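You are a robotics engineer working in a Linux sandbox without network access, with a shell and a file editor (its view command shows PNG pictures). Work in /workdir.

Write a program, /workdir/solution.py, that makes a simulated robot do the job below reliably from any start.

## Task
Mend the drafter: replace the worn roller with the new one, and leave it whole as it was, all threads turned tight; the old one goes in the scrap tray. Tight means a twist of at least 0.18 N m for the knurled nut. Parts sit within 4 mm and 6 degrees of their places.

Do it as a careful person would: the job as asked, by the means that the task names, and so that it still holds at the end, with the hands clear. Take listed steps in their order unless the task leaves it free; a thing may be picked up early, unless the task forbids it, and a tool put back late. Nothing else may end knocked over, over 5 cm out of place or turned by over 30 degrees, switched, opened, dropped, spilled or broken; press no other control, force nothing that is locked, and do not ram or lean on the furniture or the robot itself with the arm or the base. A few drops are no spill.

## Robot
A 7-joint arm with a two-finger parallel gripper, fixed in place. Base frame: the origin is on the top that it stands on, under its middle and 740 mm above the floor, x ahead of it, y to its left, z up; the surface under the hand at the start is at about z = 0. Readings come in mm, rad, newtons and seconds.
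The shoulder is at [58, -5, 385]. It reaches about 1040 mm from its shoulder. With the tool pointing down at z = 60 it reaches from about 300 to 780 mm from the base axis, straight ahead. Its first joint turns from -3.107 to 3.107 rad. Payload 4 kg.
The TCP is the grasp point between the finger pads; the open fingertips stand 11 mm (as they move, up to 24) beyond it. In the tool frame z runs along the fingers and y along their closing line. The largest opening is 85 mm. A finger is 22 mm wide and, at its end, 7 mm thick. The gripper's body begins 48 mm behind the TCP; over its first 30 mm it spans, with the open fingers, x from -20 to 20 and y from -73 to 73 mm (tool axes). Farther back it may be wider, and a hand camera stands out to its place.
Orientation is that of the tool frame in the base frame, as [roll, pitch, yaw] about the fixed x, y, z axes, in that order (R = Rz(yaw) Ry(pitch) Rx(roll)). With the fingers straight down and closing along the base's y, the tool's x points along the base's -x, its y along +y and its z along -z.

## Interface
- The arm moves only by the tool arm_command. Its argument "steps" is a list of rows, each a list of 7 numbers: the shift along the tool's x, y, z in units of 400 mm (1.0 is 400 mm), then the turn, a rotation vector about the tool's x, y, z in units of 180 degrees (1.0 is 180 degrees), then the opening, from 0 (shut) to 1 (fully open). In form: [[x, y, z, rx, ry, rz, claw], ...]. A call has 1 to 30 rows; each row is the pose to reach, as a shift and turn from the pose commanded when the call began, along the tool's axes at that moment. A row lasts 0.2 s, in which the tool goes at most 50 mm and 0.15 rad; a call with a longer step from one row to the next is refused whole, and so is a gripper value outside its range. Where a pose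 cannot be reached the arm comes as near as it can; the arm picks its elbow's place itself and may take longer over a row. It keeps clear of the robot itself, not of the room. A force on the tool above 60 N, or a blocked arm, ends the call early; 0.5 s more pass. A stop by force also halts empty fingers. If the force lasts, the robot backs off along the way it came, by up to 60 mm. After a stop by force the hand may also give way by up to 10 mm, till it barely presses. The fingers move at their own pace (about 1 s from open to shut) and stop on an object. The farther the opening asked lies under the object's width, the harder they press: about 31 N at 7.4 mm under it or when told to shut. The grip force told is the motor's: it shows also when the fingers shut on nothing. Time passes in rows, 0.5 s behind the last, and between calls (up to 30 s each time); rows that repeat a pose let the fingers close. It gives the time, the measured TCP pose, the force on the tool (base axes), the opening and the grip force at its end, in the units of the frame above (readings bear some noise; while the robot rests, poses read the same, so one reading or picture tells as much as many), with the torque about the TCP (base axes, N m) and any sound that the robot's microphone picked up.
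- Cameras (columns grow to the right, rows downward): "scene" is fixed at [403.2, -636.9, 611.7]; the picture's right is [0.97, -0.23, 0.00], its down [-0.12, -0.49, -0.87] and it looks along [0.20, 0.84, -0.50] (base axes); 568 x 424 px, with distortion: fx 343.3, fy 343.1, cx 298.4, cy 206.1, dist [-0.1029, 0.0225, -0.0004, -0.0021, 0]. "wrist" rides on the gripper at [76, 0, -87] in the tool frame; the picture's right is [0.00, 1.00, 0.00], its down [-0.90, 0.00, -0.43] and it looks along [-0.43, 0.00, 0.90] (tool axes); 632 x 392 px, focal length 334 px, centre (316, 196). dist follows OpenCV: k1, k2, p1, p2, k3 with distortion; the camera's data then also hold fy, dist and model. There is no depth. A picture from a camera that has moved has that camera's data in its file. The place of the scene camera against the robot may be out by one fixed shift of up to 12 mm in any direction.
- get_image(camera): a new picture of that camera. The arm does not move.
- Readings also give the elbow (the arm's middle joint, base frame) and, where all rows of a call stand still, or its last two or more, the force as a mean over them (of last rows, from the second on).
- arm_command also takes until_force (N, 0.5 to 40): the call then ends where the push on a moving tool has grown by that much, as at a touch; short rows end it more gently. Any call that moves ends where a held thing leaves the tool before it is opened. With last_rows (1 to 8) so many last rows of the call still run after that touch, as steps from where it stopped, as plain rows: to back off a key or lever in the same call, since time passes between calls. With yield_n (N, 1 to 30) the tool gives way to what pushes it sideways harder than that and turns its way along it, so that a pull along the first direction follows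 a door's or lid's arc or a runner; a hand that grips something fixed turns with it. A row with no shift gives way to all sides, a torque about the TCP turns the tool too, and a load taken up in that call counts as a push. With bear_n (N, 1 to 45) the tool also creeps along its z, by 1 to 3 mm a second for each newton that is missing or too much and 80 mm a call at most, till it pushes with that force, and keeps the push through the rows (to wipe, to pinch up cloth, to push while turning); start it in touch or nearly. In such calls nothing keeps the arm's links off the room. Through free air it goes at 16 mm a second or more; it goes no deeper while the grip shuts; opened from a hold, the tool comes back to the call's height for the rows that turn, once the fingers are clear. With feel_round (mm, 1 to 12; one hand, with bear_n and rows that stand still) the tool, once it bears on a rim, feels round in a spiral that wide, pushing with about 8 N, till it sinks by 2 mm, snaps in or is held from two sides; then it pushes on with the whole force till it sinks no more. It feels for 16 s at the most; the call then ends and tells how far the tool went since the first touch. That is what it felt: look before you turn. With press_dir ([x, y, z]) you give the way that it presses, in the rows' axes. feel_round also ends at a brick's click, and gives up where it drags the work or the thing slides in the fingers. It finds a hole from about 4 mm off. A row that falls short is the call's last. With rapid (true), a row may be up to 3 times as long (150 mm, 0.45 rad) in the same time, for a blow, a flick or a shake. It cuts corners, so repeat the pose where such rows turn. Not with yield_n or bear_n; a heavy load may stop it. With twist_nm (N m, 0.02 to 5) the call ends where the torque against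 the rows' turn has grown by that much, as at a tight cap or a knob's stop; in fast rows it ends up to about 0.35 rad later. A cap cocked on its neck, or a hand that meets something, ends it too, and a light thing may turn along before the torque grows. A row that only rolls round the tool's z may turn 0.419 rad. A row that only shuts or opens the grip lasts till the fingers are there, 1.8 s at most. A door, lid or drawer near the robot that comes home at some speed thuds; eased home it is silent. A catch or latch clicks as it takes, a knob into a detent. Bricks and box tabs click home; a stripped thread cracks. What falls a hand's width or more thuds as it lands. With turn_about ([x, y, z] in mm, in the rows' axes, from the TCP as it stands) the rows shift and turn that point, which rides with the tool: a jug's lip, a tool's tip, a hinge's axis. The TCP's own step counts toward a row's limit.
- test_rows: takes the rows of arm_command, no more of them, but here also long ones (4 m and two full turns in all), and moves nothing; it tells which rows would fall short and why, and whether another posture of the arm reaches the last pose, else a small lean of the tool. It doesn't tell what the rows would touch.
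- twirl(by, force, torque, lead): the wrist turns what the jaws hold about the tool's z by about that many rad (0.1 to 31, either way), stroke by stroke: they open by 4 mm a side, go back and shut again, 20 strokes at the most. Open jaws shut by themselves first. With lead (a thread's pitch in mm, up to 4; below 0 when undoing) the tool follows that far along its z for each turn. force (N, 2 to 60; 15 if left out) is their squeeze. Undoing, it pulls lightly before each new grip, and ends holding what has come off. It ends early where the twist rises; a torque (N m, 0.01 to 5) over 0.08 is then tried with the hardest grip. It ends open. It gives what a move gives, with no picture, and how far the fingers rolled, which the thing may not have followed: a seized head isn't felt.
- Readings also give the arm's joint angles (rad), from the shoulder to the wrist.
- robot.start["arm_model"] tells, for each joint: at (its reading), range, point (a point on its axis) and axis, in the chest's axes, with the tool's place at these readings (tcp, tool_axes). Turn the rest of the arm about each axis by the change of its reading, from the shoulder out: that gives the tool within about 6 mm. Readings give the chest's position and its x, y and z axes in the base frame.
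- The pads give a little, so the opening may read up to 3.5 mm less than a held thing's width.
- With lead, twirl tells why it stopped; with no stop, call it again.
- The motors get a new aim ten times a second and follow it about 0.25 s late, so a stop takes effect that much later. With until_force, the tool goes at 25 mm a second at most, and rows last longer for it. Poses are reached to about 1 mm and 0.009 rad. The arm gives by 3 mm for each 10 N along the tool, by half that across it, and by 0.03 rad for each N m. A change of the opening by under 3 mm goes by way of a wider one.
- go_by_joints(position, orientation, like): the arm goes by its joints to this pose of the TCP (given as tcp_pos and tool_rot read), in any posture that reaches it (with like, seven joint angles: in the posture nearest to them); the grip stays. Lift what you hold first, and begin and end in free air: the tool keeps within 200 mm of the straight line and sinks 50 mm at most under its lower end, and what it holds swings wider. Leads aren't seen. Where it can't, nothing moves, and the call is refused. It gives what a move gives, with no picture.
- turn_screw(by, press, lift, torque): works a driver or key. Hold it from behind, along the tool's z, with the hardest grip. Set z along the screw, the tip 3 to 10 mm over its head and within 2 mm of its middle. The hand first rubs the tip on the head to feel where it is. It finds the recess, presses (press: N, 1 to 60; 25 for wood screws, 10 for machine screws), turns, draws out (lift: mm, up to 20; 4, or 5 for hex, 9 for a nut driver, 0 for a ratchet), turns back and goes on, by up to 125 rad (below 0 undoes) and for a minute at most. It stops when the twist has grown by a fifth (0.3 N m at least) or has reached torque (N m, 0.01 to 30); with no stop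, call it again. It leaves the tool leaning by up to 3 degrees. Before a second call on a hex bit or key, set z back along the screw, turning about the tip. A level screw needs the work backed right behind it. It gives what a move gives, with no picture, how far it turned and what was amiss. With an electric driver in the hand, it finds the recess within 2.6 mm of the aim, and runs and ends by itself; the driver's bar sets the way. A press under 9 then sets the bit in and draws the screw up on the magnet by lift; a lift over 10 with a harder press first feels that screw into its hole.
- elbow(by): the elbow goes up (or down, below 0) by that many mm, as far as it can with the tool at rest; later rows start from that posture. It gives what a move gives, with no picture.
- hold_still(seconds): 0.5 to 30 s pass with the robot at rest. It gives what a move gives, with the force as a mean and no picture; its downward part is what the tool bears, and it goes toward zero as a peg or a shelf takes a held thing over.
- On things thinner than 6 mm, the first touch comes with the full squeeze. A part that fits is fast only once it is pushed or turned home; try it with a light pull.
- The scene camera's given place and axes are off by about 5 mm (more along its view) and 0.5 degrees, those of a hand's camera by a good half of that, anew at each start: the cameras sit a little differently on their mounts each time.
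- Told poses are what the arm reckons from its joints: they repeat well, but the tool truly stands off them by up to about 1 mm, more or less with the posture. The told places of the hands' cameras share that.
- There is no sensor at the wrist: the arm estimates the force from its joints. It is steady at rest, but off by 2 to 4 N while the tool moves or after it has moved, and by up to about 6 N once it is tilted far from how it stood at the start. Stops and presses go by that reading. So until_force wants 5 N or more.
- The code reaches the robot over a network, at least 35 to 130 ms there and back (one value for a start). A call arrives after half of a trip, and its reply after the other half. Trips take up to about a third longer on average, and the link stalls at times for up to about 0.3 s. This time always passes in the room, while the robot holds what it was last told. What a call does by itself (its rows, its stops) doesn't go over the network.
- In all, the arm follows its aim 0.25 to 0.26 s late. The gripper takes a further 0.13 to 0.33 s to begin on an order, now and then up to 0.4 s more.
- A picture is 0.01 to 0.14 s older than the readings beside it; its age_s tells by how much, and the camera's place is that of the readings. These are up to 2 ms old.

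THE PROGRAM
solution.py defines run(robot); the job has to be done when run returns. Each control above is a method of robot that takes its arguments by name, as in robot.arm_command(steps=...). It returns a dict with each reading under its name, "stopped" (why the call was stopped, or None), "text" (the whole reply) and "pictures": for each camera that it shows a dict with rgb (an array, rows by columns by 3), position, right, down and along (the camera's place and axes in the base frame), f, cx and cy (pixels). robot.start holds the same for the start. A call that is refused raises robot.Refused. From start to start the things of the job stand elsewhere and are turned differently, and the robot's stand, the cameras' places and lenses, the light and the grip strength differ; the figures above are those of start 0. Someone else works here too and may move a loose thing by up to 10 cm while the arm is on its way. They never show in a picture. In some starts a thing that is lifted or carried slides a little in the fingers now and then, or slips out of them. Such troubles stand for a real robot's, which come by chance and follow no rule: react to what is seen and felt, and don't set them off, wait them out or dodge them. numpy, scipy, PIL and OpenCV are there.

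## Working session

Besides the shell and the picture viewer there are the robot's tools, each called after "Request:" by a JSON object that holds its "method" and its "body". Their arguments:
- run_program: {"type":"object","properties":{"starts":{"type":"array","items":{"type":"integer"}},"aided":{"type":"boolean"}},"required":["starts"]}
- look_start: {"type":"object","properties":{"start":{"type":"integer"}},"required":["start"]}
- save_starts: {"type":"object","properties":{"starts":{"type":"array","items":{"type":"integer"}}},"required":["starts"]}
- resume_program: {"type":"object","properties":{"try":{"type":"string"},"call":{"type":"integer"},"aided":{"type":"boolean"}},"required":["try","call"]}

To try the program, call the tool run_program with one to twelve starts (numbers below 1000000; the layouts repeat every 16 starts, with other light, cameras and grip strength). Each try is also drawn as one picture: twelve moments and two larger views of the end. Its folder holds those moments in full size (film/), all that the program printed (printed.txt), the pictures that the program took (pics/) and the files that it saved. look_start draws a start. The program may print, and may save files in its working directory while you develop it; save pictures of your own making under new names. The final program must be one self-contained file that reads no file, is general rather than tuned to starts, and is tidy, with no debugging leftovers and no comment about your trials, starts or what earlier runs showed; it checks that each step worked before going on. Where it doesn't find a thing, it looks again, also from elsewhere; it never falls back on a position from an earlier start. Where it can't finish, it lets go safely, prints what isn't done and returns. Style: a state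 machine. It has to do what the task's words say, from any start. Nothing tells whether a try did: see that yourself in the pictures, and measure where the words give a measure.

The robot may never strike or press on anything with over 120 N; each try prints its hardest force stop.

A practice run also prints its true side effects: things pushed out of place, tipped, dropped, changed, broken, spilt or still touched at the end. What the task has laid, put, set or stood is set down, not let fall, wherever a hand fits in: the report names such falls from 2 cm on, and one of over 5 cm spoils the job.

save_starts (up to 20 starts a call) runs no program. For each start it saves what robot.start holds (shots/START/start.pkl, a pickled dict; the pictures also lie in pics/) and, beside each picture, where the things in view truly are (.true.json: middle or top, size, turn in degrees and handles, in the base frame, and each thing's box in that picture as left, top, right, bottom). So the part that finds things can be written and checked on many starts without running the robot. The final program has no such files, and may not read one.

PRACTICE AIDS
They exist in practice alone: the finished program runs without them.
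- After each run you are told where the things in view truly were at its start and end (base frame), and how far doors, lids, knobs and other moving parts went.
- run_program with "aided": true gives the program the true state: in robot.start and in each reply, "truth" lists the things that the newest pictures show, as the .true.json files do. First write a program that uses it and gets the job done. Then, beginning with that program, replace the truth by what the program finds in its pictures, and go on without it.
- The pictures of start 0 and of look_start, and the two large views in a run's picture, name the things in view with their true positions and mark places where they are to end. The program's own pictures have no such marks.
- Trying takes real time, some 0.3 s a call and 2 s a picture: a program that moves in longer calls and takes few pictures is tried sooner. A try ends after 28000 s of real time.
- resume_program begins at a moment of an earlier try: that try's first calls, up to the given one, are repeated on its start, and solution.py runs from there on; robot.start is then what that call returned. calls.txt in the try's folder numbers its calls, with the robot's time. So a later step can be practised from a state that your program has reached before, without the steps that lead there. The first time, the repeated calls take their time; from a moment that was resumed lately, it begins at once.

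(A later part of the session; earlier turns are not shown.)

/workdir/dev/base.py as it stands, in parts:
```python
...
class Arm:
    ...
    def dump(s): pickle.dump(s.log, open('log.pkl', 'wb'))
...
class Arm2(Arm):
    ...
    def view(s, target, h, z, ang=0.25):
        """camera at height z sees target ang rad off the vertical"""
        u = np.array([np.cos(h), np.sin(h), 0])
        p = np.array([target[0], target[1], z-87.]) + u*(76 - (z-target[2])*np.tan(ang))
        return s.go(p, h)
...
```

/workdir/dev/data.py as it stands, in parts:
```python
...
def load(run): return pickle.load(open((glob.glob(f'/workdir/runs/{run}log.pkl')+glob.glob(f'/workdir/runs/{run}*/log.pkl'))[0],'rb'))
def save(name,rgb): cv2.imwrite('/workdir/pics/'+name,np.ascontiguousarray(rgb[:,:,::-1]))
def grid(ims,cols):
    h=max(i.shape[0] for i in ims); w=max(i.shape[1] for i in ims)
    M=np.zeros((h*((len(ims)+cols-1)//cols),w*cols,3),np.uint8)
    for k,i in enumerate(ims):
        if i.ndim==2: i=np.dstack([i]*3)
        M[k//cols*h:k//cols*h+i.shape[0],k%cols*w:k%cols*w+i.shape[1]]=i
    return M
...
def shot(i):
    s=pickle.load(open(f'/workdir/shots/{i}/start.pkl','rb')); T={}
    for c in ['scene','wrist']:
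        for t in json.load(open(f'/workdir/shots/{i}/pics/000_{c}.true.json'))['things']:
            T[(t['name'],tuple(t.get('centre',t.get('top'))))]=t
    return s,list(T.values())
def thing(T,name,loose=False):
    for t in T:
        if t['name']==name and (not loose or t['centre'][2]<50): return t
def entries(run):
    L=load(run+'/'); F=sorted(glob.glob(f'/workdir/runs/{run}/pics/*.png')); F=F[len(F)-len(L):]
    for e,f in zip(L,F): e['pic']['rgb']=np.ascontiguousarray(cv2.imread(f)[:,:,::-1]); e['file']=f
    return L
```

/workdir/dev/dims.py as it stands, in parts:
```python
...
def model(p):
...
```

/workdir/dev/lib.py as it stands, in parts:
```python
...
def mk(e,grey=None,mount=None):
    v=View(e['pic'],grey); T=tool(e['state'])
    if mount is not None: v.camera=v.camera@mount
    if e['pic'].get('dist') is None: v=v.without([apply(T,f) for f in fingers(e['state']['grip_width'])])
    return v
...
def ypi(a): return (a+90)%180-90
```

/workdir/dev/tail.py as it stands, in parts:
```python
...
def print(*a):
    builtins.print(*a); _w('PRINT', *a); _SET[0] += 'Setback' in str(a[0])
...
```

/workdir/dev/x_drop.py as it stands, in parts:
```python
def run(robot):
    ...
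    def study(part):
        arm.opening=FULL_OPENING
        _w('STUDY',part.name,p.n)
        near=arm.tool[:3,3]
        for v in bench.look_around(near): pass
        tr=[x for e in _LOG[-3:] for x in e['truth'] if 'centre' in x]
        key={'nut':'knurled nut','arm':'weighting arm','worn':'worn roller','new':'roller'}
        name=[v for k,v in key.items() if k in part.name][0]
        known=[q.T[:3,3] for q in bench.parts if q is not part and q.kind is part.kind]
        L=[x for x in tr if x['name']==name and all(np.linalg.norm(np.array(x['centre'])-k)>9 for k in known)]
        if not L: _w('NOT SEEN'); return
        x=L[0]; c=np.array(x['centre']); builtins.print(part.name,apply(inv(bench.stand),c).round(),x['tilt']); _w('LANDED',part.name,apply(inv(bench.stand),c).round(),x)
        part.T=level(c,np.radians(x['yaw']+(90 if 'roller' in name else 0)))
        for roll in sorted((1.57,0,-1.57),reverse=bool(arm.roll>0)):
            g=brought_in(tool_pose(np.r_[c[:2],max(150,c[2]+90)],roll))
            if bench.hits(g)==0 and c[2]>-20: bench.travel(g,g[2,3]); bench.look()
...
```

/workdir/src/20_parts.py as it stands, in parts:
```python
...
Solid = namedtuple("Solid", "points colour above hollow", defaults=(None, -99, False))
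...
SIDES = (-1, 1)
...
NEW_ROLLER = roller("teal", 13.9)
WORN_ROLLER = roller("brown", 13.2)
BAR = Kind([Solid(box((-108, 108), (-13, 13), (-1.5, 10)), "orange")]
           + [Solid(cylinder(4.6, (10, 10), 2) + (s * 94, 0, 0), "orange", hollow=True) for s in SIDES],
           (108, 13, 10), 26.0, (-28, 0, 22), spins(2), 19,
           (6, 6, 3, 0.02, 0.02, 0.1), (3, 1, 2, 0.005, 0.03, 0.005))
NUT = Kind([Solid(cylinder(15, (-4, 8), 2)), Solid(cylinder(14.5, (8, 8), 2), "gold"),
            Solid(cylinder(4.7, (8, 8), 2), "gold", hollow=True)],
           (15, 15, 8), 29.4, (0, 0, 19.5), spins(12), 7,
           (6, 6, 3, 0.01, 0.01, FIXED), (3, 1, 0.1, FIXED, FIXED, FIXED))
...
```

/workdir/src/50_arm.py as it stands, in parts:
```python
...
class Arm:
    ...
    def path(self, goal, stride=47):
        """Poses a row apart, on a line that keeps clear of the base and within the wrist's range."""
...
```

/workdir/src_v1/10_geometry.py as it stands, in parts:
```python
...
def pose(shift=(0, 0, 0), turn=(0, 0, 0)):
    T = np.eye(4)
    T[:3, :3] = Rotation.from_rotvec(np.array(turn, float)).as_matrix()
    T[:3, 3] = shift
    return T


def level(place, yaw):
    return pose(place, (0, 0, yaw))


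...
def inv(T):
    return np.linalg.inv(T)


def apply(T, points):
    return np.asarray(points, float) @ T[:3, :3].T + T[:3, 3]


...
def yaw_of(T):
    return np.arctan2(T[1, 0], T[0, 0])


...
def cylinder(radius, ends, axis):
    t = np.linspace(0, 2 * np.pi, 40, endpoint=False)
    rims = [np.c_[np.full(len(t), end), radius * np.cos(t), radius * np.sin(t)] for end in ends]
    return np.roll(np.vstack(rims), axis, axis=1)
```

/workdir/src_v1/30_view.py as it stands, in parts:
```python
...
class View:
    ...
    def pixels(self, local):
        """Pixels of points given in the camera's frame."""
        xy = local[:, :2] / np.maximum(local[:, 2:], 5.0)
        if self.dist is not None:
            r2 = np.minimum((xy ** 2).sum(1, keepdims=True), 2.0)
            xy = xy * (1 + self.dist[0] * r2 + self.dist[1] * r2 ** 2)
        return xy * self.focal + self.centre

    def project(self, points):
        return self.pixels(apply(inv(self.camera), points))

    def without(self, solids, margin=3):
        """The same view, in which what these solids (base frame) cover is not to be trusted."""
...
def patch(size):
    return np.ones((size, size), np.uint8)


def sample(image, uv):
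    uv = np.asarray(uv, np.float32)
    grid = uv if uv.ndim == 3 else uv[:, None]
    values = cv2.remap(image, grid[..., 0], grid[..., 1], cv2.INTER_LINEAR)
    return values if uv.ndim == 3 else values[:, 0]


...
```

View /workdir/pics/a.png

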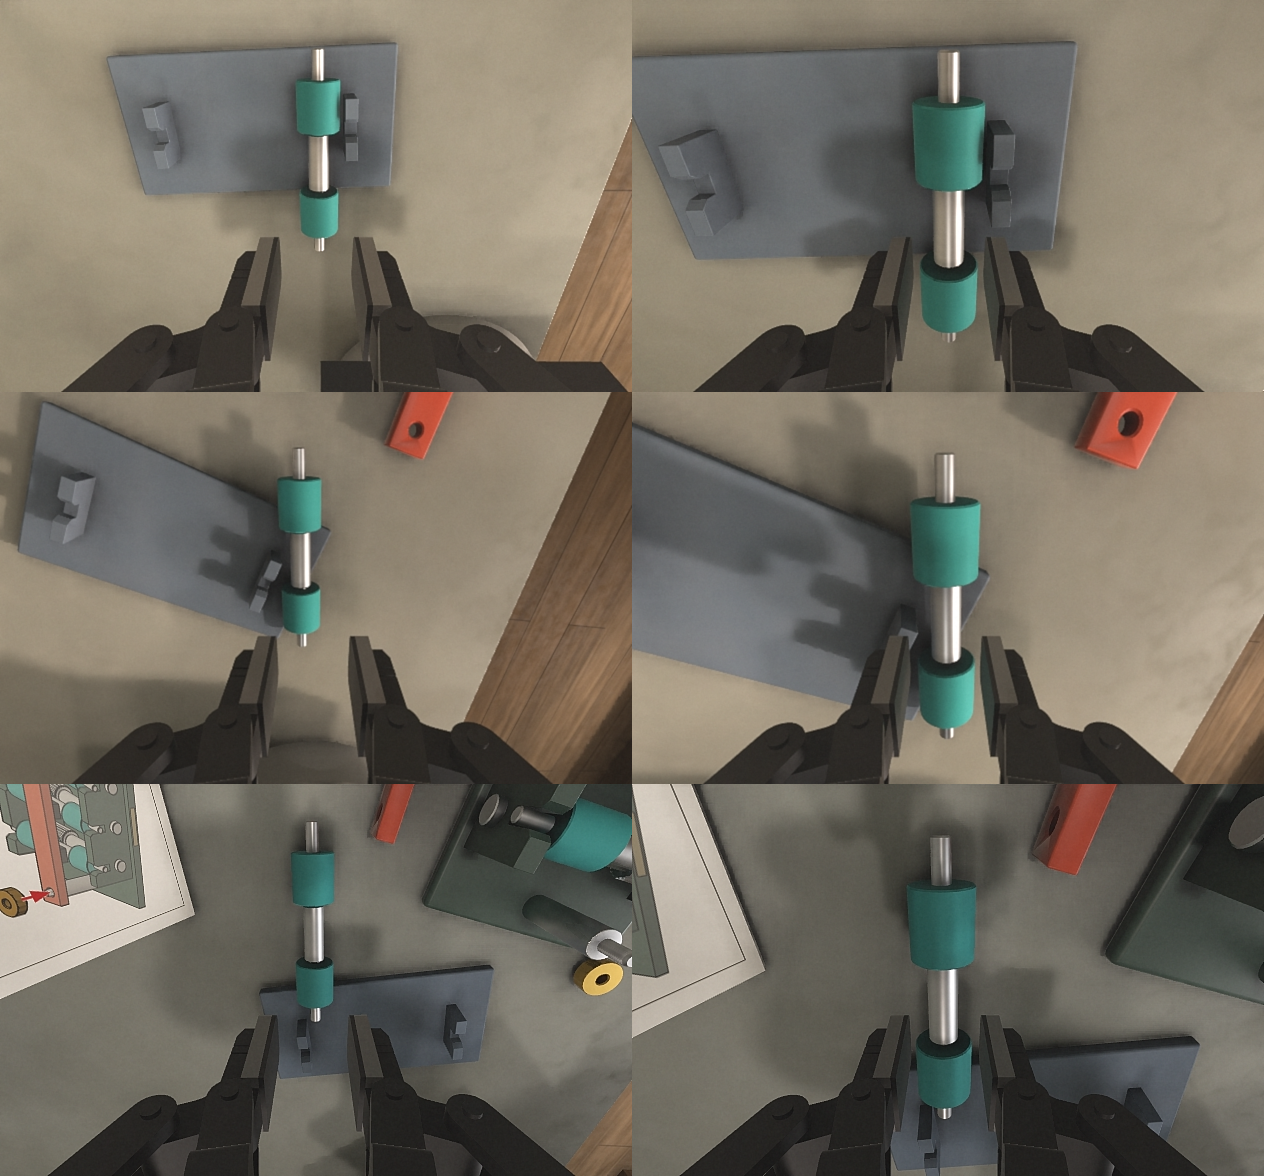

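```bash
cd /workdir && cat > /tmp/a.py <<'E'
import sys; sys.path.insert(0,'/workdir/dev')
from lib import *
for s in (1,2,3,4,6,7,8,9,10,11,12,13):
    C=np.array([[float(x) for x in l.split()[2:]] for l in open(f'runs/017_start{s}/dbg.txt') if 'CURVE on' in l])
    if not len(C): continue
    out=[]
    for k0 in (0,8,16,24,30):
        c=C[k0:k0+20]; r=None
        for k in range(3,len(c)):
            rise=c[k,2]-c[:k+1,2].min(); tw=c[k-3:k+1,1].mean()
            if rise>0.5 and tw>0.25: r=(k,round(tw,2)); break
        out.append(r)
    print(s,'free mean %.2f max4 %.2f wr %.1f'%(C[:12,1].mean(),max(C[k:k+4,1].mean() for k in range(9)),np.ptp(C[:12,2])),out)
    if s in (1,4,10): print(np.round(C[14:44,1],2).tolist()); print(np.round(C[14:44,2],1).tolist())
seen=set()
for i in range(56):
    s,T=shot(i)
    r=thing(T,'roller',True); b=[t for t in T if 'spare' in t['name'] or 'board' in t['name']]
    if r and b and i%16 not in seen:
        seen.add(i%16); b=b[0]; B=level(b.get('centre',b.get('top')),np.radians(b['yaw']))
        print(i,b['name'],b['size'],'roller in board frame',apply(inv(B),r['centre']).round(),'z',r['centre'][2],'yaw',ypi(r['yaw']-b['yaw']),r['tilt'])
E
python3 /tmp/a.py
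```

```text
1 free mean 0.03 max4 0.06 wr 0.0 [None, None, None, (16, np.float64(0.38)), (10, np.float64(0.38))]
[0.04, 0.0, 0.0, -0.15, 0.04, 0.11, 0.11, 0.16, 0.05, 0.15, 0.16, 0.29, 0.26, 0.27, 0.17, 0.15, 0.16, 0.14, 0.09, -0.01, -0.18, 0.35, 0.41, 0.4, 0.58, 0.42, 0.11, 0.34, 0.18, 0.22]
[30.0, 30.0, 30.0, 30.0, 30.0, 30.0, 30.0, 30.0, 30.0, 30.0, 30.0, 30.0, 30.0, 30.0, 30.0, 30.0, 30.0, 29.5, 29.5, 29.2, 29.2, 28.8, 28.8, 29.2, 29.2, 29.2, 29.5, 29.5, 30.0, 30.0]
2 free mean -0.06 max4 -0.03 wr 0.0 [None, None, None, (17, np.float64(0.3)), (11, np.float64(0.3))]
3 free mean 0.15 max4 0.18 wr 0.0 [None, None, None, (15, np.float64(0.44)), (9, np.float64(0.44))]
4 free mean 0.08 max4 0.12 wr 0.0 [None, None, (19, np.float64(0.28)), (11, np.float64(0.28)), (5, np.float64(0.28))]
[0.06, 0.12, 0.16, 0.19, 0.17, 0.11, 0.09, 0.09, 0.11, 0.14, 0.11, 0.09, 0.04, 0.11, 0.21, 0.31, 0.43, 0.3, 0.35, 0.21, 0.39, 0.19, 0.22, 0.14, 0.19, 0.14, -0.09, 0.18, 0.18, 0.39]
[29.3, 29.3, 29.3, 29.3, 29.3, 29.3, 29.3, 29.3, 29.3, 29.3, 29.3, 29.3, 29.3, 29.3, 29.3, 29.3, 29.3, 29.3, 29.6, 29.6, 29.6, 29.9, 29.9, 29.9, 29.6, 29.6, 29.3, 29.3, 28.7, 29.3]
6 free mean 0.05 max4 0.08 wr 0.0 [None, None, None, None, (17, np.float64(0.34))]
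7 free mean 0.07 max4 0.13 wr 0.0 [None, None, None, (15, np.float64(0.51)), (9, np.float64(0.51))]
8 free mean 0.22 max4 0.34 wr 0.0 [None, None, None, (18, np.float64(0.54)), (12, np.float64(0.54))]
9 free mean -0.04 max4 0.03 wr 0.3 [None, None, None, (18, np.float64(0.45)), (12, np.float64(0.45))]
10 free mean 0.04 max4 0.07 wr 0.0 [None, None, (18, np.float64(0.28)), (10, np.float64(0.28)), (4, np.float64(0.28))]
[0.06, 0.06, 0.06, 0.0, 0.06, 0.04, 0.12, 0.12, 0.15, 0.13, 0.14, 0.18, 0.17, 0.22, 0.23, 0.26, 0.22, 0.2, 0.25, 0.48, 0.21, 0.33, 0.41, 0.21, 0.27, 0.11, 0.19, 0.16, 0.18, 0.19]
[28.8, 28.8, 28.8, 28.8, 28.8, 28.8, 28.8, 28.8, 28.8, 28.8, 28.8, 28.8, 28.8, 28.8, 28.8, 28.8, 28.8, 29.1, 29.1, 29.1, 29.7, 29.7, 30.0, 30.0, 30.0, 30.0, 29.7, 29.7, 29.1, 28.8]
11 free mean 0.05 max4 0.07 wr 0.0 [None, None, None, (16, np.float64(0.42)), (10, np.float64(0.42))]
12 free mean 0.02 max4 0.08 wr 0.0 [None, None, None, (15, np.float64(0.31)), (9, np.float64(0.31))]
13 free mean 0.14 max4 0.18 wr 0.0 [None, None, None, (15, np.float64(0.48)), (9, np.float64(0.48))]
0 spare roller board [100.0, 190.0, 33.0] roller in board frame [-118.  106.   -3.] z 14.0 yaw -22.0 34
2 spare roller board [100.0, 190.0, 33.0] roller in board frame [99. 57. -3.] z 14.0 yaw -2.0 0
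3 spare roller board [100.0, 190.0, 33.0] roller in board frame [306. -22.  -3.] z 14.0 yaw -15.0 0
4 spare roller board [100.0, 190.0, 33.0] roller in board frame [-64.  60.   3.] z 20.0 yaw 46.0 7
5 spare roller board [100.0, 190.0, 33.0] roller in board frame [-26. -27.   6.] z 23.0 yaw -40.0 0
6 spare roller board [100.0, 190.0, 33.0] roller in board frame [134. -57.  -3.] z 14.0 yaw 4.0 42
8 spare roller board [100.0, 190.0, 33.0] roller in board frame [101.  44.   1.] z 18.0 yaw 84.0 5
9 spare roller board [100.0, 190.0, 33.0] roller in board frame [26. 95.  3.] z 20.0 yaw 25.0 72
10 spare roller board [100.0, 190.0, 33.0] roller in board frame [-23. -41.   6.] z 23.0 yaw 88.0 0
14 spare roller board [100.0, 190.0, 33.0] roller in board frame [ 64. -27.  -3.] z 14.0 yaw 0.0 0
15 spare roller board [100.0, 190.0, 33.0] roller in board frame [-33.  79.   3.] z 20.0 yaw -74.0 7
17 spare roller board [100.0, 190.0, 33.0] roller in board frame [ -22. -184.   -3.] z 14.0 yaw 67.0 4
23 spare roller board [100.0, 190.0, 33.0] roller in board frame [129.  10.  -3.] z 14.0 yaw 3.0 0
28 spare roller board [100.0, 190.0, 33.0] roller in board frame [ 26. -80.   6.] z 23.0 yaw -65.0 0
29 spare roller board [100.0, 190.0, 33.0] roller in board frame [ 54. -85.   3.] z 20.0 yaw 22.0 7
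```

```bash
cd /workdir && cat > dev/drops.py <<'E'
import sys,re,ast; sys.path.insert(0,'/workdir/dev')
from lib import *
def drops(run):
    L=entries(run); txt=open(f'/workdir/runs/{run}/dbg.txt').read().split('\n'); out=[]
    for i,l in enumerate(txt):
        if l.startswith('STUDY'):
            name=' '.join(l.split()[1:-1]); n=int(l.split()[-1])
            land=next(x for x in txt[i:] if x.startswith('LANDED') or x.startswith('NOT SEEN'))
            E=[e for e in L if e['n']>n]
            wide=E[:3]; close=[]
            if land.startswith('LANDED'):
                tr=ast.literal_eval(land[land.index('{'):])
                for e in E[3:6]:
                    if abs(e['state']['grip_width']-85)<3 and e['state']['tcp_pos'][2]<300: close.append(e)
                    else: break
            else: tr=None
            out.append(dict(run=run,name=name,wide=wide,close=close,truth=tr))
    return out
def all_drops():
    import os
    if os.path.exists('/workdir/dev/drops.pkl'): return pickle.load(open('/workdir/dev/drops.pkl','rb'))
    D=sum([drops(f'017_start{s}') for s in (1,2,3,4,6,7,8,9,10,11,12,13)],[])
    pickle.dump(D,open('/workdir/dev/drops.pkl','wb')); return D
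E
cat > /tmp/a.py <<'E'
import sys; sys.path.insert(0,'/workdir/dev')
from drops import *
D=all_drops(); ims=[]
for k,d in enumerate(D):
    t=d['truth']; S=d['wide'][0]['stand']
    print(k,d['run'][9:],d['name'],len(d['close']),t and (apply(inv(S),t['centre']).round(),t['tilt']), [x for x in (t or {}) if x not in('name','centre','size','yaw','tilt','box')] if k==0 else '')
    if 'nut' in d['name'] and d['close']:
        for e in d['close'][:2]:
            v=mk(e,e['grey'],e['mount']); u=v.project([t['centre']])[0]
            c=cv2.getRectSubPix(e['pic']['rgb'],(76,76),tuple(u)); c=cv2.resize(c,None,fx=2,fy=2,interpolation=cv2.INTER_CUBIC)
            cv2.putText(c,'%d t%d'%(k,t['tilt']),(2,12),0,0.45,(255,255,255)); ims.append(c)
save('a.png',grid(ims,8))
E
python3 /tmp/a.py
```

```text
0 1 near nut 3 (array([-95.,   1., 104.]), 0) ['foot_top_z']
1 1 far nut 3 (array([ 93.,   1., 104.]), 0) 
2 1 weighting arm 3 (array([  17., -101.,   10.]), 0) 
3 1 new roller 0 (array([ 158., -572., -727.]), 127) 
4 2 near nut 3 (array([-217.,  -59.,   19.]), 124) 
5 2 far nut 3 (array([ 94.,  -1., 105.]), 0) 
6 2 weighting arm 3 (array([   1., -132.,   48.]), 25) 
7 2 worn roller 3 (array([15., 30., 70.]), 61) 
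8 2 new roller 3 (array([-69., -31.,  74.]), 76) 
9 3 near nut 3 (array([33., 89., 15.]), 142) 
10 3 far nut 3 (array([ 92., -52.,  29.]), 90) 
11 3 weighting arm 3 (array([-24.,   4.,  78.]), 27) 
12 3 new roller 3 (array([  7., 165.,  14.]), 91) 
13 4 near nut 3 (array([-96.,   0., 105.]), 0) 
14 4 far nut 0 (array([   7., -447., -731.]), 0) 
15 4 weighting arm 3 (array([ -15., -108.,   13.]), 90) 
16 4 new roller 3 (array([16.,  4., 86.]), 54) 
17 6 near nut 3 (array([-222., -305.,   10.]), 0) 
18 6 far nut 3 (array([92., 70., 23.]), 180) 
19 6 weighting arm 3 (array([  7., -20.,  86.]), 22) 
20 6 new roller 3 (array([ 33.,  18., 102.]), 38) 
21 7 near nut 3 (array([-103., -115.,    9.]), 0) 
22 7 far nut 3 (array([ 163., -196.,    9.]), 180) 
23 7 weighting arm 3 (array([  0., -31.,  90.]), 90) 
24 7 new roller 3 (array([ 33.,  -8., 108.]), 28) 
25 8 near nut 3 (array([-131.,  -82.,    9.]), 0) 
26 8 far nut 3 (array([142.,  10.,   8.]), 180) 
27 8 weighting arm 3 (array([ 25., 120.,  13.]), 90) 
28 8 worn roller 3 (array([26., 12., 72.]), 23) 
29 9 near nut 2 (array([-202.,   -3.,    9.]), 0) 
30 9 far nut 3 (array([128.,  68.,  11.]), 28) 
31 9 weighting arm 3 (array([ -3., -36.,  86.]), 0) 
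32 9 new roller 3 (array([-67.,  13.,  65.]), 138) 
33 10 near nut 3 (array([-95.,  -1., 103.]), 0) 
34 10 far nut 3 (array([102., -61.,  21.]), 180) 
35 10 weighting arm 3 (array([ 1., 22., 88.]), 90) 
36 11 near nut 2 (array([-93.,  26.,  23.]), 0) 
37 11 far nut 3 (array([ 94.,  -2., 105.]), 0) 
38 11 weighting arm 3 (array([-1., -2., 81.]), 0) 
39 11 worn roller 3 (array([-1., -3., 63.]), 4) 
40 11 new roller 3 (array([-27.,   1.,  87.]), 55) 
41 12 near nut 3 (array([-92., -51.,  22.]), 0) 
42 12 far nut 3 (array([ 88.,   3., 101.]), 32) 
43 12 weighting arm 3 (array([ 0., -2., 80.]), 0) 
44 12 worn roller 3 (array([308.,  22.,  17.]), 177) 
45 13 near nut 3 (array([-78.,   2., 100.]), 6) 
46 13 far nut 0 (array([  281., -2178.,  -715.]), 87) 
47 13 weighting arm 3 (array([  1., 106.,  13.]), 3) 
48 13 new roller 3 (array([-151.,  -57.,   15.]), 90) 
```

View /workdir/pics/a.png

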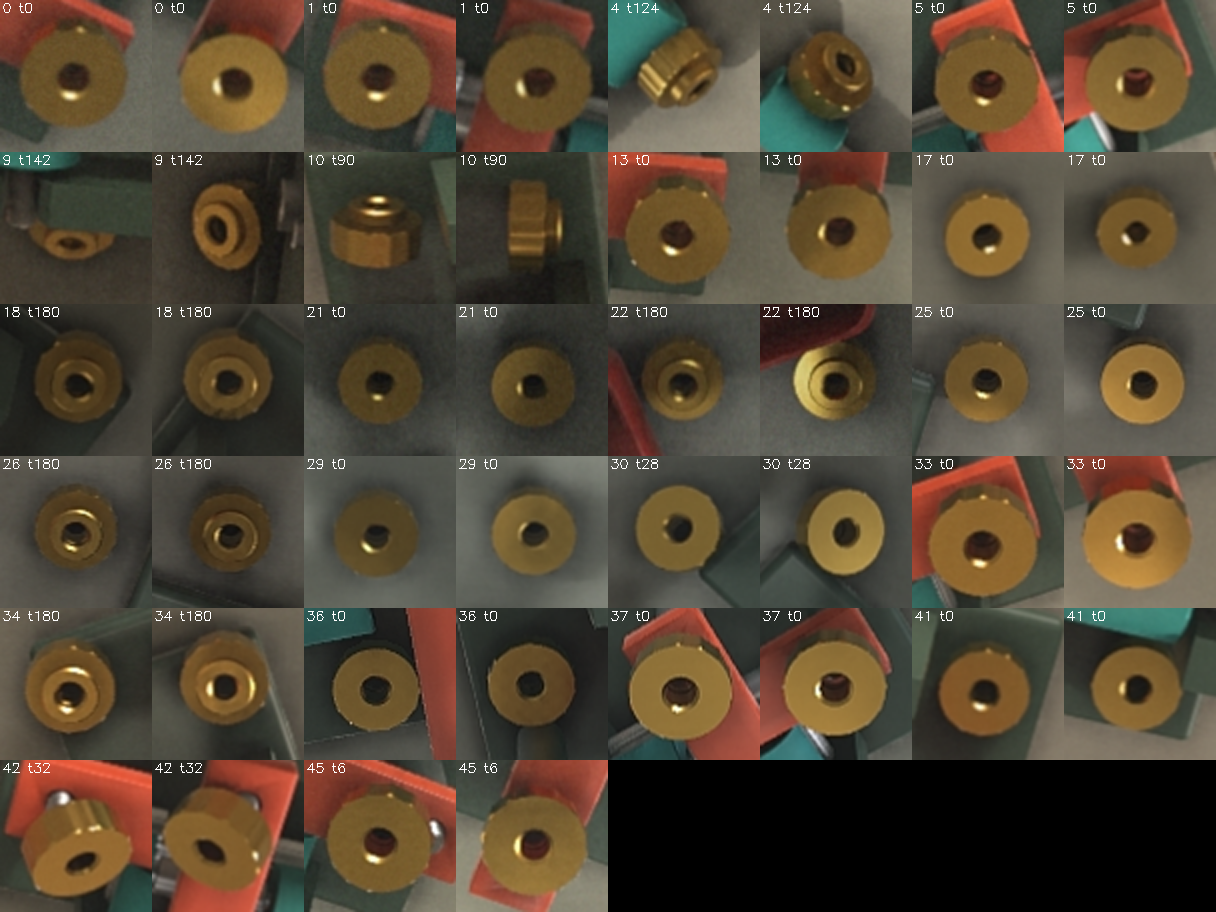

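```bash
cd /workdir && cat > /tmp/a.py <<'E'
import sys; sys.path.insert(0,'/workdir/dev')
from drops import *
D=all_drops(); ims=[]
for k in (2,6,11,15,19,23,27,35,7,8,16,20,24,28,32,40):
    d=D[k]; t=d['truth']
    e=d['close'][1]
    v=mk(e,e['grey'],e['mount']); u=v.project([t['centre']])[0]
    c=cv2.getRectSubPix(e['pic']['rgb'],(420,360),tuple(u)); c=cv2.resize(c,None,fx=.75,fy=.75,interpolation=cv2.INTER_AREA)
    cv2.putText(c,'%d t%d'%(k,t['tilt']),(2,12),0,0.45,(255,255,255)); ims.append(c)
save('a.png',grid(ims,4))
E
python3 /tmp/a.py
```

```text
(no output)
```

View /workdir/pics/a.png

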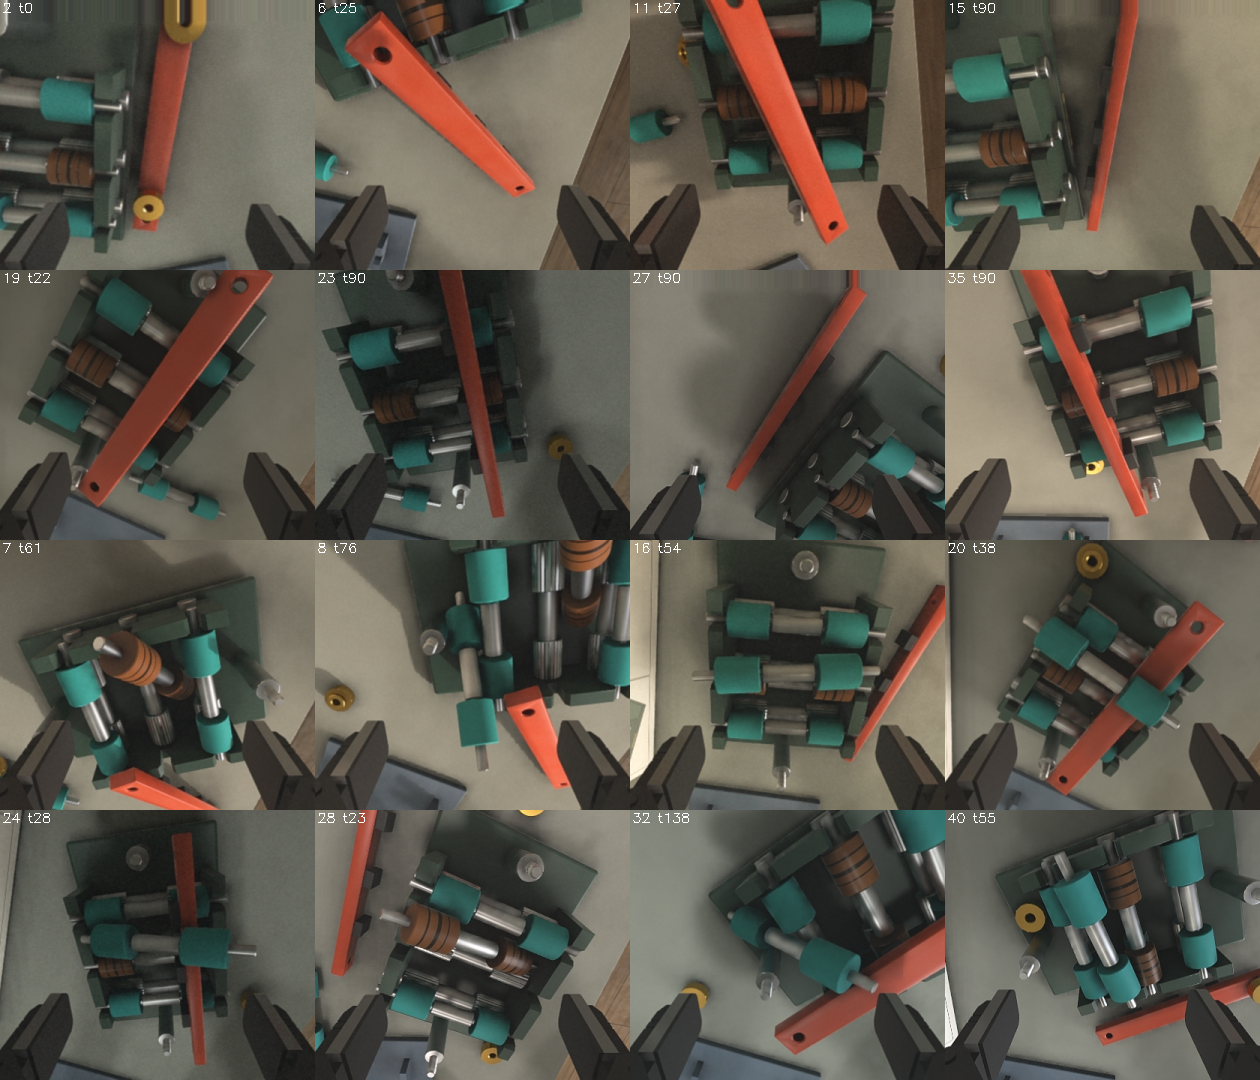

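```bash
cd /workdir && rm -rf src_v2 && cp -r src src_v2 && cat > /tmp/sil.py <<'E'
from scipy.optimize import differential_evolution
def agreement(view, T, body):
    """Up to 1: how well these solids at this pose are filled with their colour, and it ends around them."""
    local = [apply(inv(view.camera) @ T, solid.points) for solid in body]
    shapes = [view.pixels(points) for points in local]
    rim = int(np.clip(5 * view.focal[0] / max(local[0][0, 2], 1), 3, 10))
    low = np.clip(np.vstack(shapes).min(axis=0) - rim, 0, view.size).astype(int)
    high = np.clip(np.vstack(shapes).max(axis=0) + rim + 1, 0, view.size).astype(int)
    if (high - low).min() < 2:
        return 0.0
    window = np.s_[low[1]:high[1], low[0]:high[0]]
    clear, likeness = view.clear[window], view.likeness(body[0].colour)[window]
    inside, area = np.zeros(clear.shape, np.uint8), 0.0
    for shape in shapes:
        hull = cv2.convexHull(np.round(16 * (shape - low)).astype(np.int32))
        cv2.fillConvexPoly(inside, hull, 1, shift=4)
        area += cv2.contourArea(hull) / 256
    around = (cv2.dilate(inside, patch(2 * rim + 1)) - inside) & clear
    inside &= clear
    return ((cv2.mean(likeness, inside)[0] - cv2.mean(likeness, around)[0])
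            * min(1.0, 2 * cv2.countNonZero(inside) / max(area, 1.0)))

def settle(views, body, guess, turns, seed=0):
    def posed(x):
        return guess @ pose((x[0], x[1], x[2] - guess[2, 3]), (0, 0, x[5])) @ pose(turn=(0, x[4], 0)) @ pose(turn=(x[3], 0, 0))
    bounds = [(-30, 30), (-30, 30), (4, 125)] + [(-t, t) for t in turns]
    best = differential_evolution(lambda x: -np.mean([agreement(view, posed(x), body) for view in views]), bounds,
                                  popsize=10, maxiter=60, tol=0.003, polish=False, seed=seed, recombination=0.9)
    return -best.fun, posed(best.x), best.nfev
BODY={'nut':[Solid(cylinder(14.8,(-4,8),2)[::2],'gold'),Solid(cylinder(8.5,(-8,-4),2)[::2],'gold')],
      'arm':[BAR.model[0]],'worn':WORN_ROLLER.model[:2],'new':NEW_ROLLER.model[:2]}
TURNS={'nut':(np.pi,np.pi/2,1e-6),'arm':(np.pi/2,0.6,0.4),'worn':(1e-6,0.9,0.5),'new':(1e-6,0.9,0.5)}
E
cat > /tmp/a.py <<'E'
import sys; sys.path.insert(0,'/workdir/dev')
from drops import *
exec(open('/tmp/sil.py').read())
D=all_drops(); rng=np.random.default_rng(0)
KIND={'nut':NUT,'arm':BAR,'worn':WORN_ROLLER,'new':NEW_ROLLER}
def key(n): return [k for k in KIND if k in n][0] if n!='roller' else 'new'
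for k,d in enumerate(D):
    if k%2!=int(sys.argv[1]) or not d['close']: continue
    t=d['truth']; ky=key(d['name']); e=d['close'][0]
    others=[apply(T,s.points) for n,pl,T,seat in e['parts'] if n!=d['name'] and key(n)==ky and T is not None for s in KIND[ky].model]
    V=[mk(e,e['grey'],e['mount']).without(others) for e in d['close']]
    yaw=np.radians(t['yaw']+(90 if 'roller' in d['name'] else 0))
    g=level(np.array(t['centre'])+np.r_[rng.normal(0,8,2),0],yaw+rng.normal(0,0.1))
    t0=time.time(); sc,T,n=settle(V,BODY[ky],g,TURNS[ky])
    print(k,ky,'score %.2f'%sc,[round(agreement(v,T,BODY[ky]),2) for v in V],'err',(T[:3,3]-t['centre']).round(1),'tilt %.0f/%d'%(np.degrees(np.arccos(T[2,2])),t['tilt']),'dyaw %.0f'%ypi(np.degrees(yaw_of(T)-yaw)),n,'%.1fs'%(time.time()-t0),flush=True)
E
(OMP_NUM_THREADS=1 python3 /tmp/a.py 0 > /tmp/o0 & OMP_NUM_THREADS=1 python3 /tmp/a.py 1 > /tmp/o1; wait); cat /tmp/o0 /tmp/o1 | sort -k2,2 -k1,1n
```

```text
2 arm score 0.71 [0.64, 0.75, 0.74] err [-17.7   7.1  -0.7] tilt 7/0 dyaw -0 1560 1.0s
6 arm score 0.94 [0.9, 0.96, 0.97] err [-0.5  0.6 -1.7] tilt 28/25 dyaw 0 1680 1.5s
11 arm score 0.87 [0.91, 0.92, 0.79] err [ 4.8 -2.   0.1] tilt 17/27 dyaw -1 1560 1.6s
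15 arm score 0.80 [0.93, 0.87, 0.61] err [ 0.9 -9.2 -0.7] tilt 90/90 dyaw -0 2760 1.9s
19 arm score 0.93 [0.92, 0.92, 0.95] err [ 1.6  0.2 -1.4] tilt 24/22 dyaw 1 1800 2.4s
23 arm score 0.87 [0.93, 0.9, 0.79] err [ 3.9 -7.2  0.3] tilt 90/90 dyaw -1 2520 2.0s
27 arm score 0.82 [0.89, 0.94, 0.63] err [-3.5  5.4 -1.3] tilt 83/90 dyaw 0 2340 2.1s
31 arm score 0.94 [0.95, 0.93, 0.94] err [ 0.8 -1.  -0.5] tilt 13/0 dyaw -0 1800 2.0s
35 arm score 0.86 [0.82, 0.88, 0.88] err [8.4 2.6 1.5] tilt 89/90 dyaw -1 2040 1.8s
38 arm score 0.87 [0.92, 0.84, 0.85] err [-9.8 14.2 -1.4] tilt 4/0 dyaw -0 1500 1.3s
43 arm score 0.83 [0.85, 0.79, 0.86] err [ 0.2  0.6 -0.1] tilt 2/0 dyaw 0 1560 1.7s
47 arm score 0.88 [0.91, 0.92, 0.81] err [-0.4 -1.1 -0.8] tilt 8/3 dyaw 0 1740 1.4s
8 new score 0.41 [0.47, 0.43, 0.35] err [-23.3 -10.2  -7.6] tilt 52/76 dyaw -13 2520 1.8s
12 new score 0.91 [0.93, 0.88, 0.91] err [ 1.1 -0.6  0.9] tilt 0/91 dyaw -0 1500 1.0s
16 new score 0.62 [0.58, 0.6, 0.68] err [13.9  8.9 -8. ] tilt 20/54 dyaw 16 1620 1.1s
20 new score 0.80 [0.89, 0.93, 0.58] err [ 1.2  0.3 -1.8] tilt 13/38 dyaw -8 1560 1.3s
24 new score 0.89 [0.88, 0.87, 0.92] err [-0.4 -0.2 -1.8] tilt 22/28 dyaw -9 1500 1.3s
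32 new score 0.76 [0.7, 0.71, 0.86] err [ 0.9 -0.5  0.3] tilt 42/138 dyaw -2 1800 1.4s
40 new score 0.90 [0.92, 0.88, 0.89] err [ 1.4 -0.1 -2.9] tilt 5/55 dyaw 6 1680 1.1s
48 new score 0.92 [0.93, 0.93, 0.89] err [-0.7 -0.4 -0. ] tilt 1/90 dyaw 0 1380 0.9s
0 nut score 0.81 [0.79, 0.79, 0.85] err [-0.6 -2.   1.7] tilt 42/0 dyaw 4 1260 0.8s
1 nut score 0.83 [0.82, 0.84, 0.81] err [-0.5 -3.   6.3] tilt 147/0 dyaw 4 1680 1.3s
4 nut score 0.83 [0.88, 0.79, 0.82] err [-0.3  0.3 -5.1] tilt 112/124 dyaw -4 1740 0.9s
5 nut score 0.81 [0.79, 0.82, 0.81] err [ 1.1 -0.9  4.9] tilt 142/0 dyaw 2 1440 1.1s
9 nut score 0.69 [0.39, 0.84, 0.83] err [1.3 0.5 4.6] tilt 72/142 dyaw 0 1680 0.9s
10 nut score 0.57 [0.64, 0.66, 0.42] err [2.2 2.5 1.7] tilt 91/90 dyaw -2 1380 0.7s
13 nut score 0.78 [0.77, 0.8, 0.78] err [1.7 0.4 2.2] tilt 38/0 dyaw -2 1500 0.9s
17 nut score 0.86 [0.86, 0.89, 0.82] err [ 0.4  1.7 -0.9] tilt 23/0 dyaw 2 1740 1.1s
18 nut score 0.82 [0.81, 0.83, 0.81] err [-0.9 -0.5 -0.6] tilt 140/180 dyaw -4 1320 0.7s
21 nut score 0.80 [0.78, 0.83, 0.79] err [-0.3  0.1  0.9] tilt 41/0 dyaw 1 1440 0.7s
22 nut score 0.77 [0.77, 0.78, 0.76] err [ 0.5  0.7 -3. ] tilt 45/180 dyaw -1 1200 0.8s
25 nut score 0.83 [0.8, 0.85, 0.85] err [0.7 0.3 1.5] tilt 32/0 dyaw 2 1680 1.0s
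26 nut score 0.80 [0.82, 0.8, 0.76] err [-1.4 -1.3 -0.7] tilt 138/180 dyaw 4 1440 0.7s
29 nut score 0.82 [0.81, 0.83] err [-0.9  1.3  4.3] tilt 141/0 dyaw 9 1560 0.6s
30 nut score 0.83 [0.82, 0.85, 0.82] err [ 1.3 -0.9 -0.1] tilt 36/28 dyaw 2 1260 0.6s
33 nut score 0.80 [0.79, 0.81, 0.8] err [ 0.7 -1.8  4.6] tilt 36/0 dyaw 11 1800 1.1s
34 nut score 0.78 [0.78, 0.8, 0.78] err [ 1.6 -1.7 -1.6] tilt 37/180 dyaw 2 1320 0.7s
36 nut score 0.80 [0.81, 0.8] err [-0.7  1.8  0.9] tilt 62/0 dyaw 4 1440 0.6s
37 nut score 0.83 [0.84, 0.83, 0.83] err [ 1.1 -1.3  5.6] tilt 146/0 dyaw 4 1860 1.5s
41 nut score 0.81 [0.8, 0.81, 0.82] err [1.2 1.8 2.8] tilt 37/0 dyaw -4 1320 1.0s
42 nut score 0.80 [0.75, 0.8, 0.84] err [-1.8  2.9 -1.6] tilt 27/32 dyaw 10 1320 0.7s
45 nut score 0.78 [0.8, 0.8, 0.74] err [-0.4 -0.8  2.8] tilt 35/6 dyaw -1 1500 0.7s
7 worn score 0.32 [0.25, 0.27, 0.45] err [19.8 10.3 -4.2] tilt 52/61 dyaw 24 2460 1.6s
28 worn score 0.30 [0.41, 0.27, 0.22] err [-1.3 -0.3 -2.5] tilt 25/23 dyaw -3 1320 0.9s
39 worn score 0.28 [0.42, 0.22, 0.2] err [ 1.4 -0.  -3.5] tilt 2/4 dyaw 0 1380 1.5s
44 worn score 0.72 [0.74, 0.71, 0.71] err [0.4 1.4 1.2] tilt 0/177 dyaw -0 1380 0.9s
```

```bash
cd /workdir && cat > /tmp/a.py <<'E'
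import sys; sys.path.insert(0,'/workdir/dev')
from drops import *
exec(open('/tmp/sil.py').read())
ims=[]
for run in [f'017_start{s}' for s in (1,2,3,4,6,7,8,9,10,11,12,13)]+['016_start0','016_start5']:
    L=entries(run); out=[]
    E=[e for e in L if e['parts'] and e['stand'] is not None and e['cam']=='wrist' and [p for p in e['parts'] if p[0]=='worn roller'][0][1]=='SEATED']
    for lo,hi in ((300,500),(100,200)):
        H=[]
        for e in E:
            if not lo<e['state']['tcp_pos'][2]<hi or e['held']: continue
            T=[p for p in e['parts'] if p[0]=='worn roller'][0][2]
            if T is None: continue
            v=mk(e,e['grey'],e['mount']); pts=[(s*x,y,np.sqrt(13.2**2-y*y)) for s in SIDES for x in range(33,50,2) for y in (-8,-4,0,4,8)]
            uv=v.project(apply(T,pts)); ok=sample(v.clear,uv)>0
            if ok.sum()>30: H.append(sample(v.hue,uv[ok]))
        H=np.vstack(H) if H else np.zeros((1,2)); out.append('%s %s'%(np.percentile(H[:,0],(20,50,80)).round(2),np.percentile(H[:,1],(20,50,80)).round(2)))
    print(run,*out,sep=' | ')
E
python3 /tmp/a.py
```

```text
017_start1 | [0.24 0.28 0.31] [-0.18 -0.14 -0.1 ] | [0.21 0.28 0.32] [-0.18 -0.14 -0.08]
017_start2 | [0.25 0.32 0.39] [-0.25 -0.15 -0.08] | [0.22 0.3  0.37] [-0.21 -0.13 -0.05]
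017_start3 | [0.23 0.31 0.35] [-0.22 -0.17 -0.08] | [0.23 0.31 0.36] [-0.23 -0.16 -0.07]
017_start4 | [0.2  0.27 0.31] [-0.15 -0.1  -0.04] | [0.17 0.26 0.31] [-0.16 -0.1  -0.01]
017_start6 | [0.25 0.28 0.32] [-0.16 -0.12 -0.08] | [0.2  0.28 0.32] [-0.16 -0.11 -0.05]
017_start7 | [0.23 0.29 0.39] [-0.17 -0.11 -0.05] | [0.17 0.28 0.34] [-0.18 -0.1  -0.01]
017_start8 | [0.24 0.28 0.31] [-0.19 -0.15 -0.11] | [0.19 0.27 0.32] [-0.19 -0.14 -0.06]
017_start9 | [0.23 0.28 0.66] [-0.17 -0.14 -0.1 ] | [0.2  0.29 0.64] [-0.18 -0.12 -0.07]
017_start10 | [0.26 0.3  0.33] [-0.18 -0.14 -0.08] | [0.22 0.29 0.34] [-0.18 -0.13 -0.05]
017_start11 | [0.22 0.26 0.29] [-0.16 -0.12 -0.09] | [0.17 0.25 0.3 ] [-0.16 -0.11 -0.05]
017_start12 | [0.25 0.3  0.33] [-0.19 -0.15 -0.1 ] | [0.23 0.3  0.35] [-0.21 -0.16 -0.08]
017_start13 | [0.24 0.29 0.31] [-0.17 -0.14 -0.08] | [0.21 0.28 0.32] [-0.18 -0.13 -0.06]
016_start0 | [0. 0. 0.] [0. 0. 0.] | [0.16 0.27 0.33] [-0.21 -0.14 -0.03]
016_start5 | [0. 0. 0.] [0. 0. 0.] | [0.2  0.28 0.33] [-0.21 -0.15 -0.06]
```

```bash
cd /workdir && cat > /tmp/a.py <<'E'
import sys; sys.path.insert(0,'/workdir/dev')
from drops import *
D=all_drops(); ims=[]
for k in (7,28,39,44):
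    d=D[k]; t=d['truth']
    e=d['close'][1]
    v=mk(e,e['grey'],e['mount']); u=v.project([t['centre']])[0]
    f=lambda im: cv2.getRectSubPix(np.ascontiguousarray(im),(300,260),tuple(u))
    ims+=[f(e['pic']['rgb']),f((v.likeness('brown')*255).astype(np.uint8)),f(np.clip(128+v.hue[...,0]*200,0,255).astype(np.uint8)),f(np.clip(128+v.hue[...,1]*200,0,255).astype(np.uint8))]
    m=(f(v.hue[...,0])>0.15)&(f(v.hue[...,0])<0.6)&(f(v.hue[...,1])<-0.1)
    print(k,e['grey'],np.median(ims[-4][m],axis=0),np.percentile(f(v.hue[...,0])[m],(20,50,80)),np.percentile(f(v.hue[...,1])[m],(20,50,80)))
save('a.png',grid(ims,4))
E
python3 /tmp/a.py
```

```text
7 [143. 136. 118.] [133.  84.  54.] [0.32 0.39 0.42] [-0.32 -0.26 -0.18]
28 [123. 119. 108.] [94. 66. 48.] [0.26 0.29 0.33] [-0.22 -0.17 -0.13]
39 [102. 102.  94.] [102.  73.  54.] [0.23 0.27 0.32] [-0.24 -0.17 -0.13]
44 [149. 136. 116.] [101.  63.  41.] [0.32 0.34 0.43] [-0.25 -0.21 -0.16]
```

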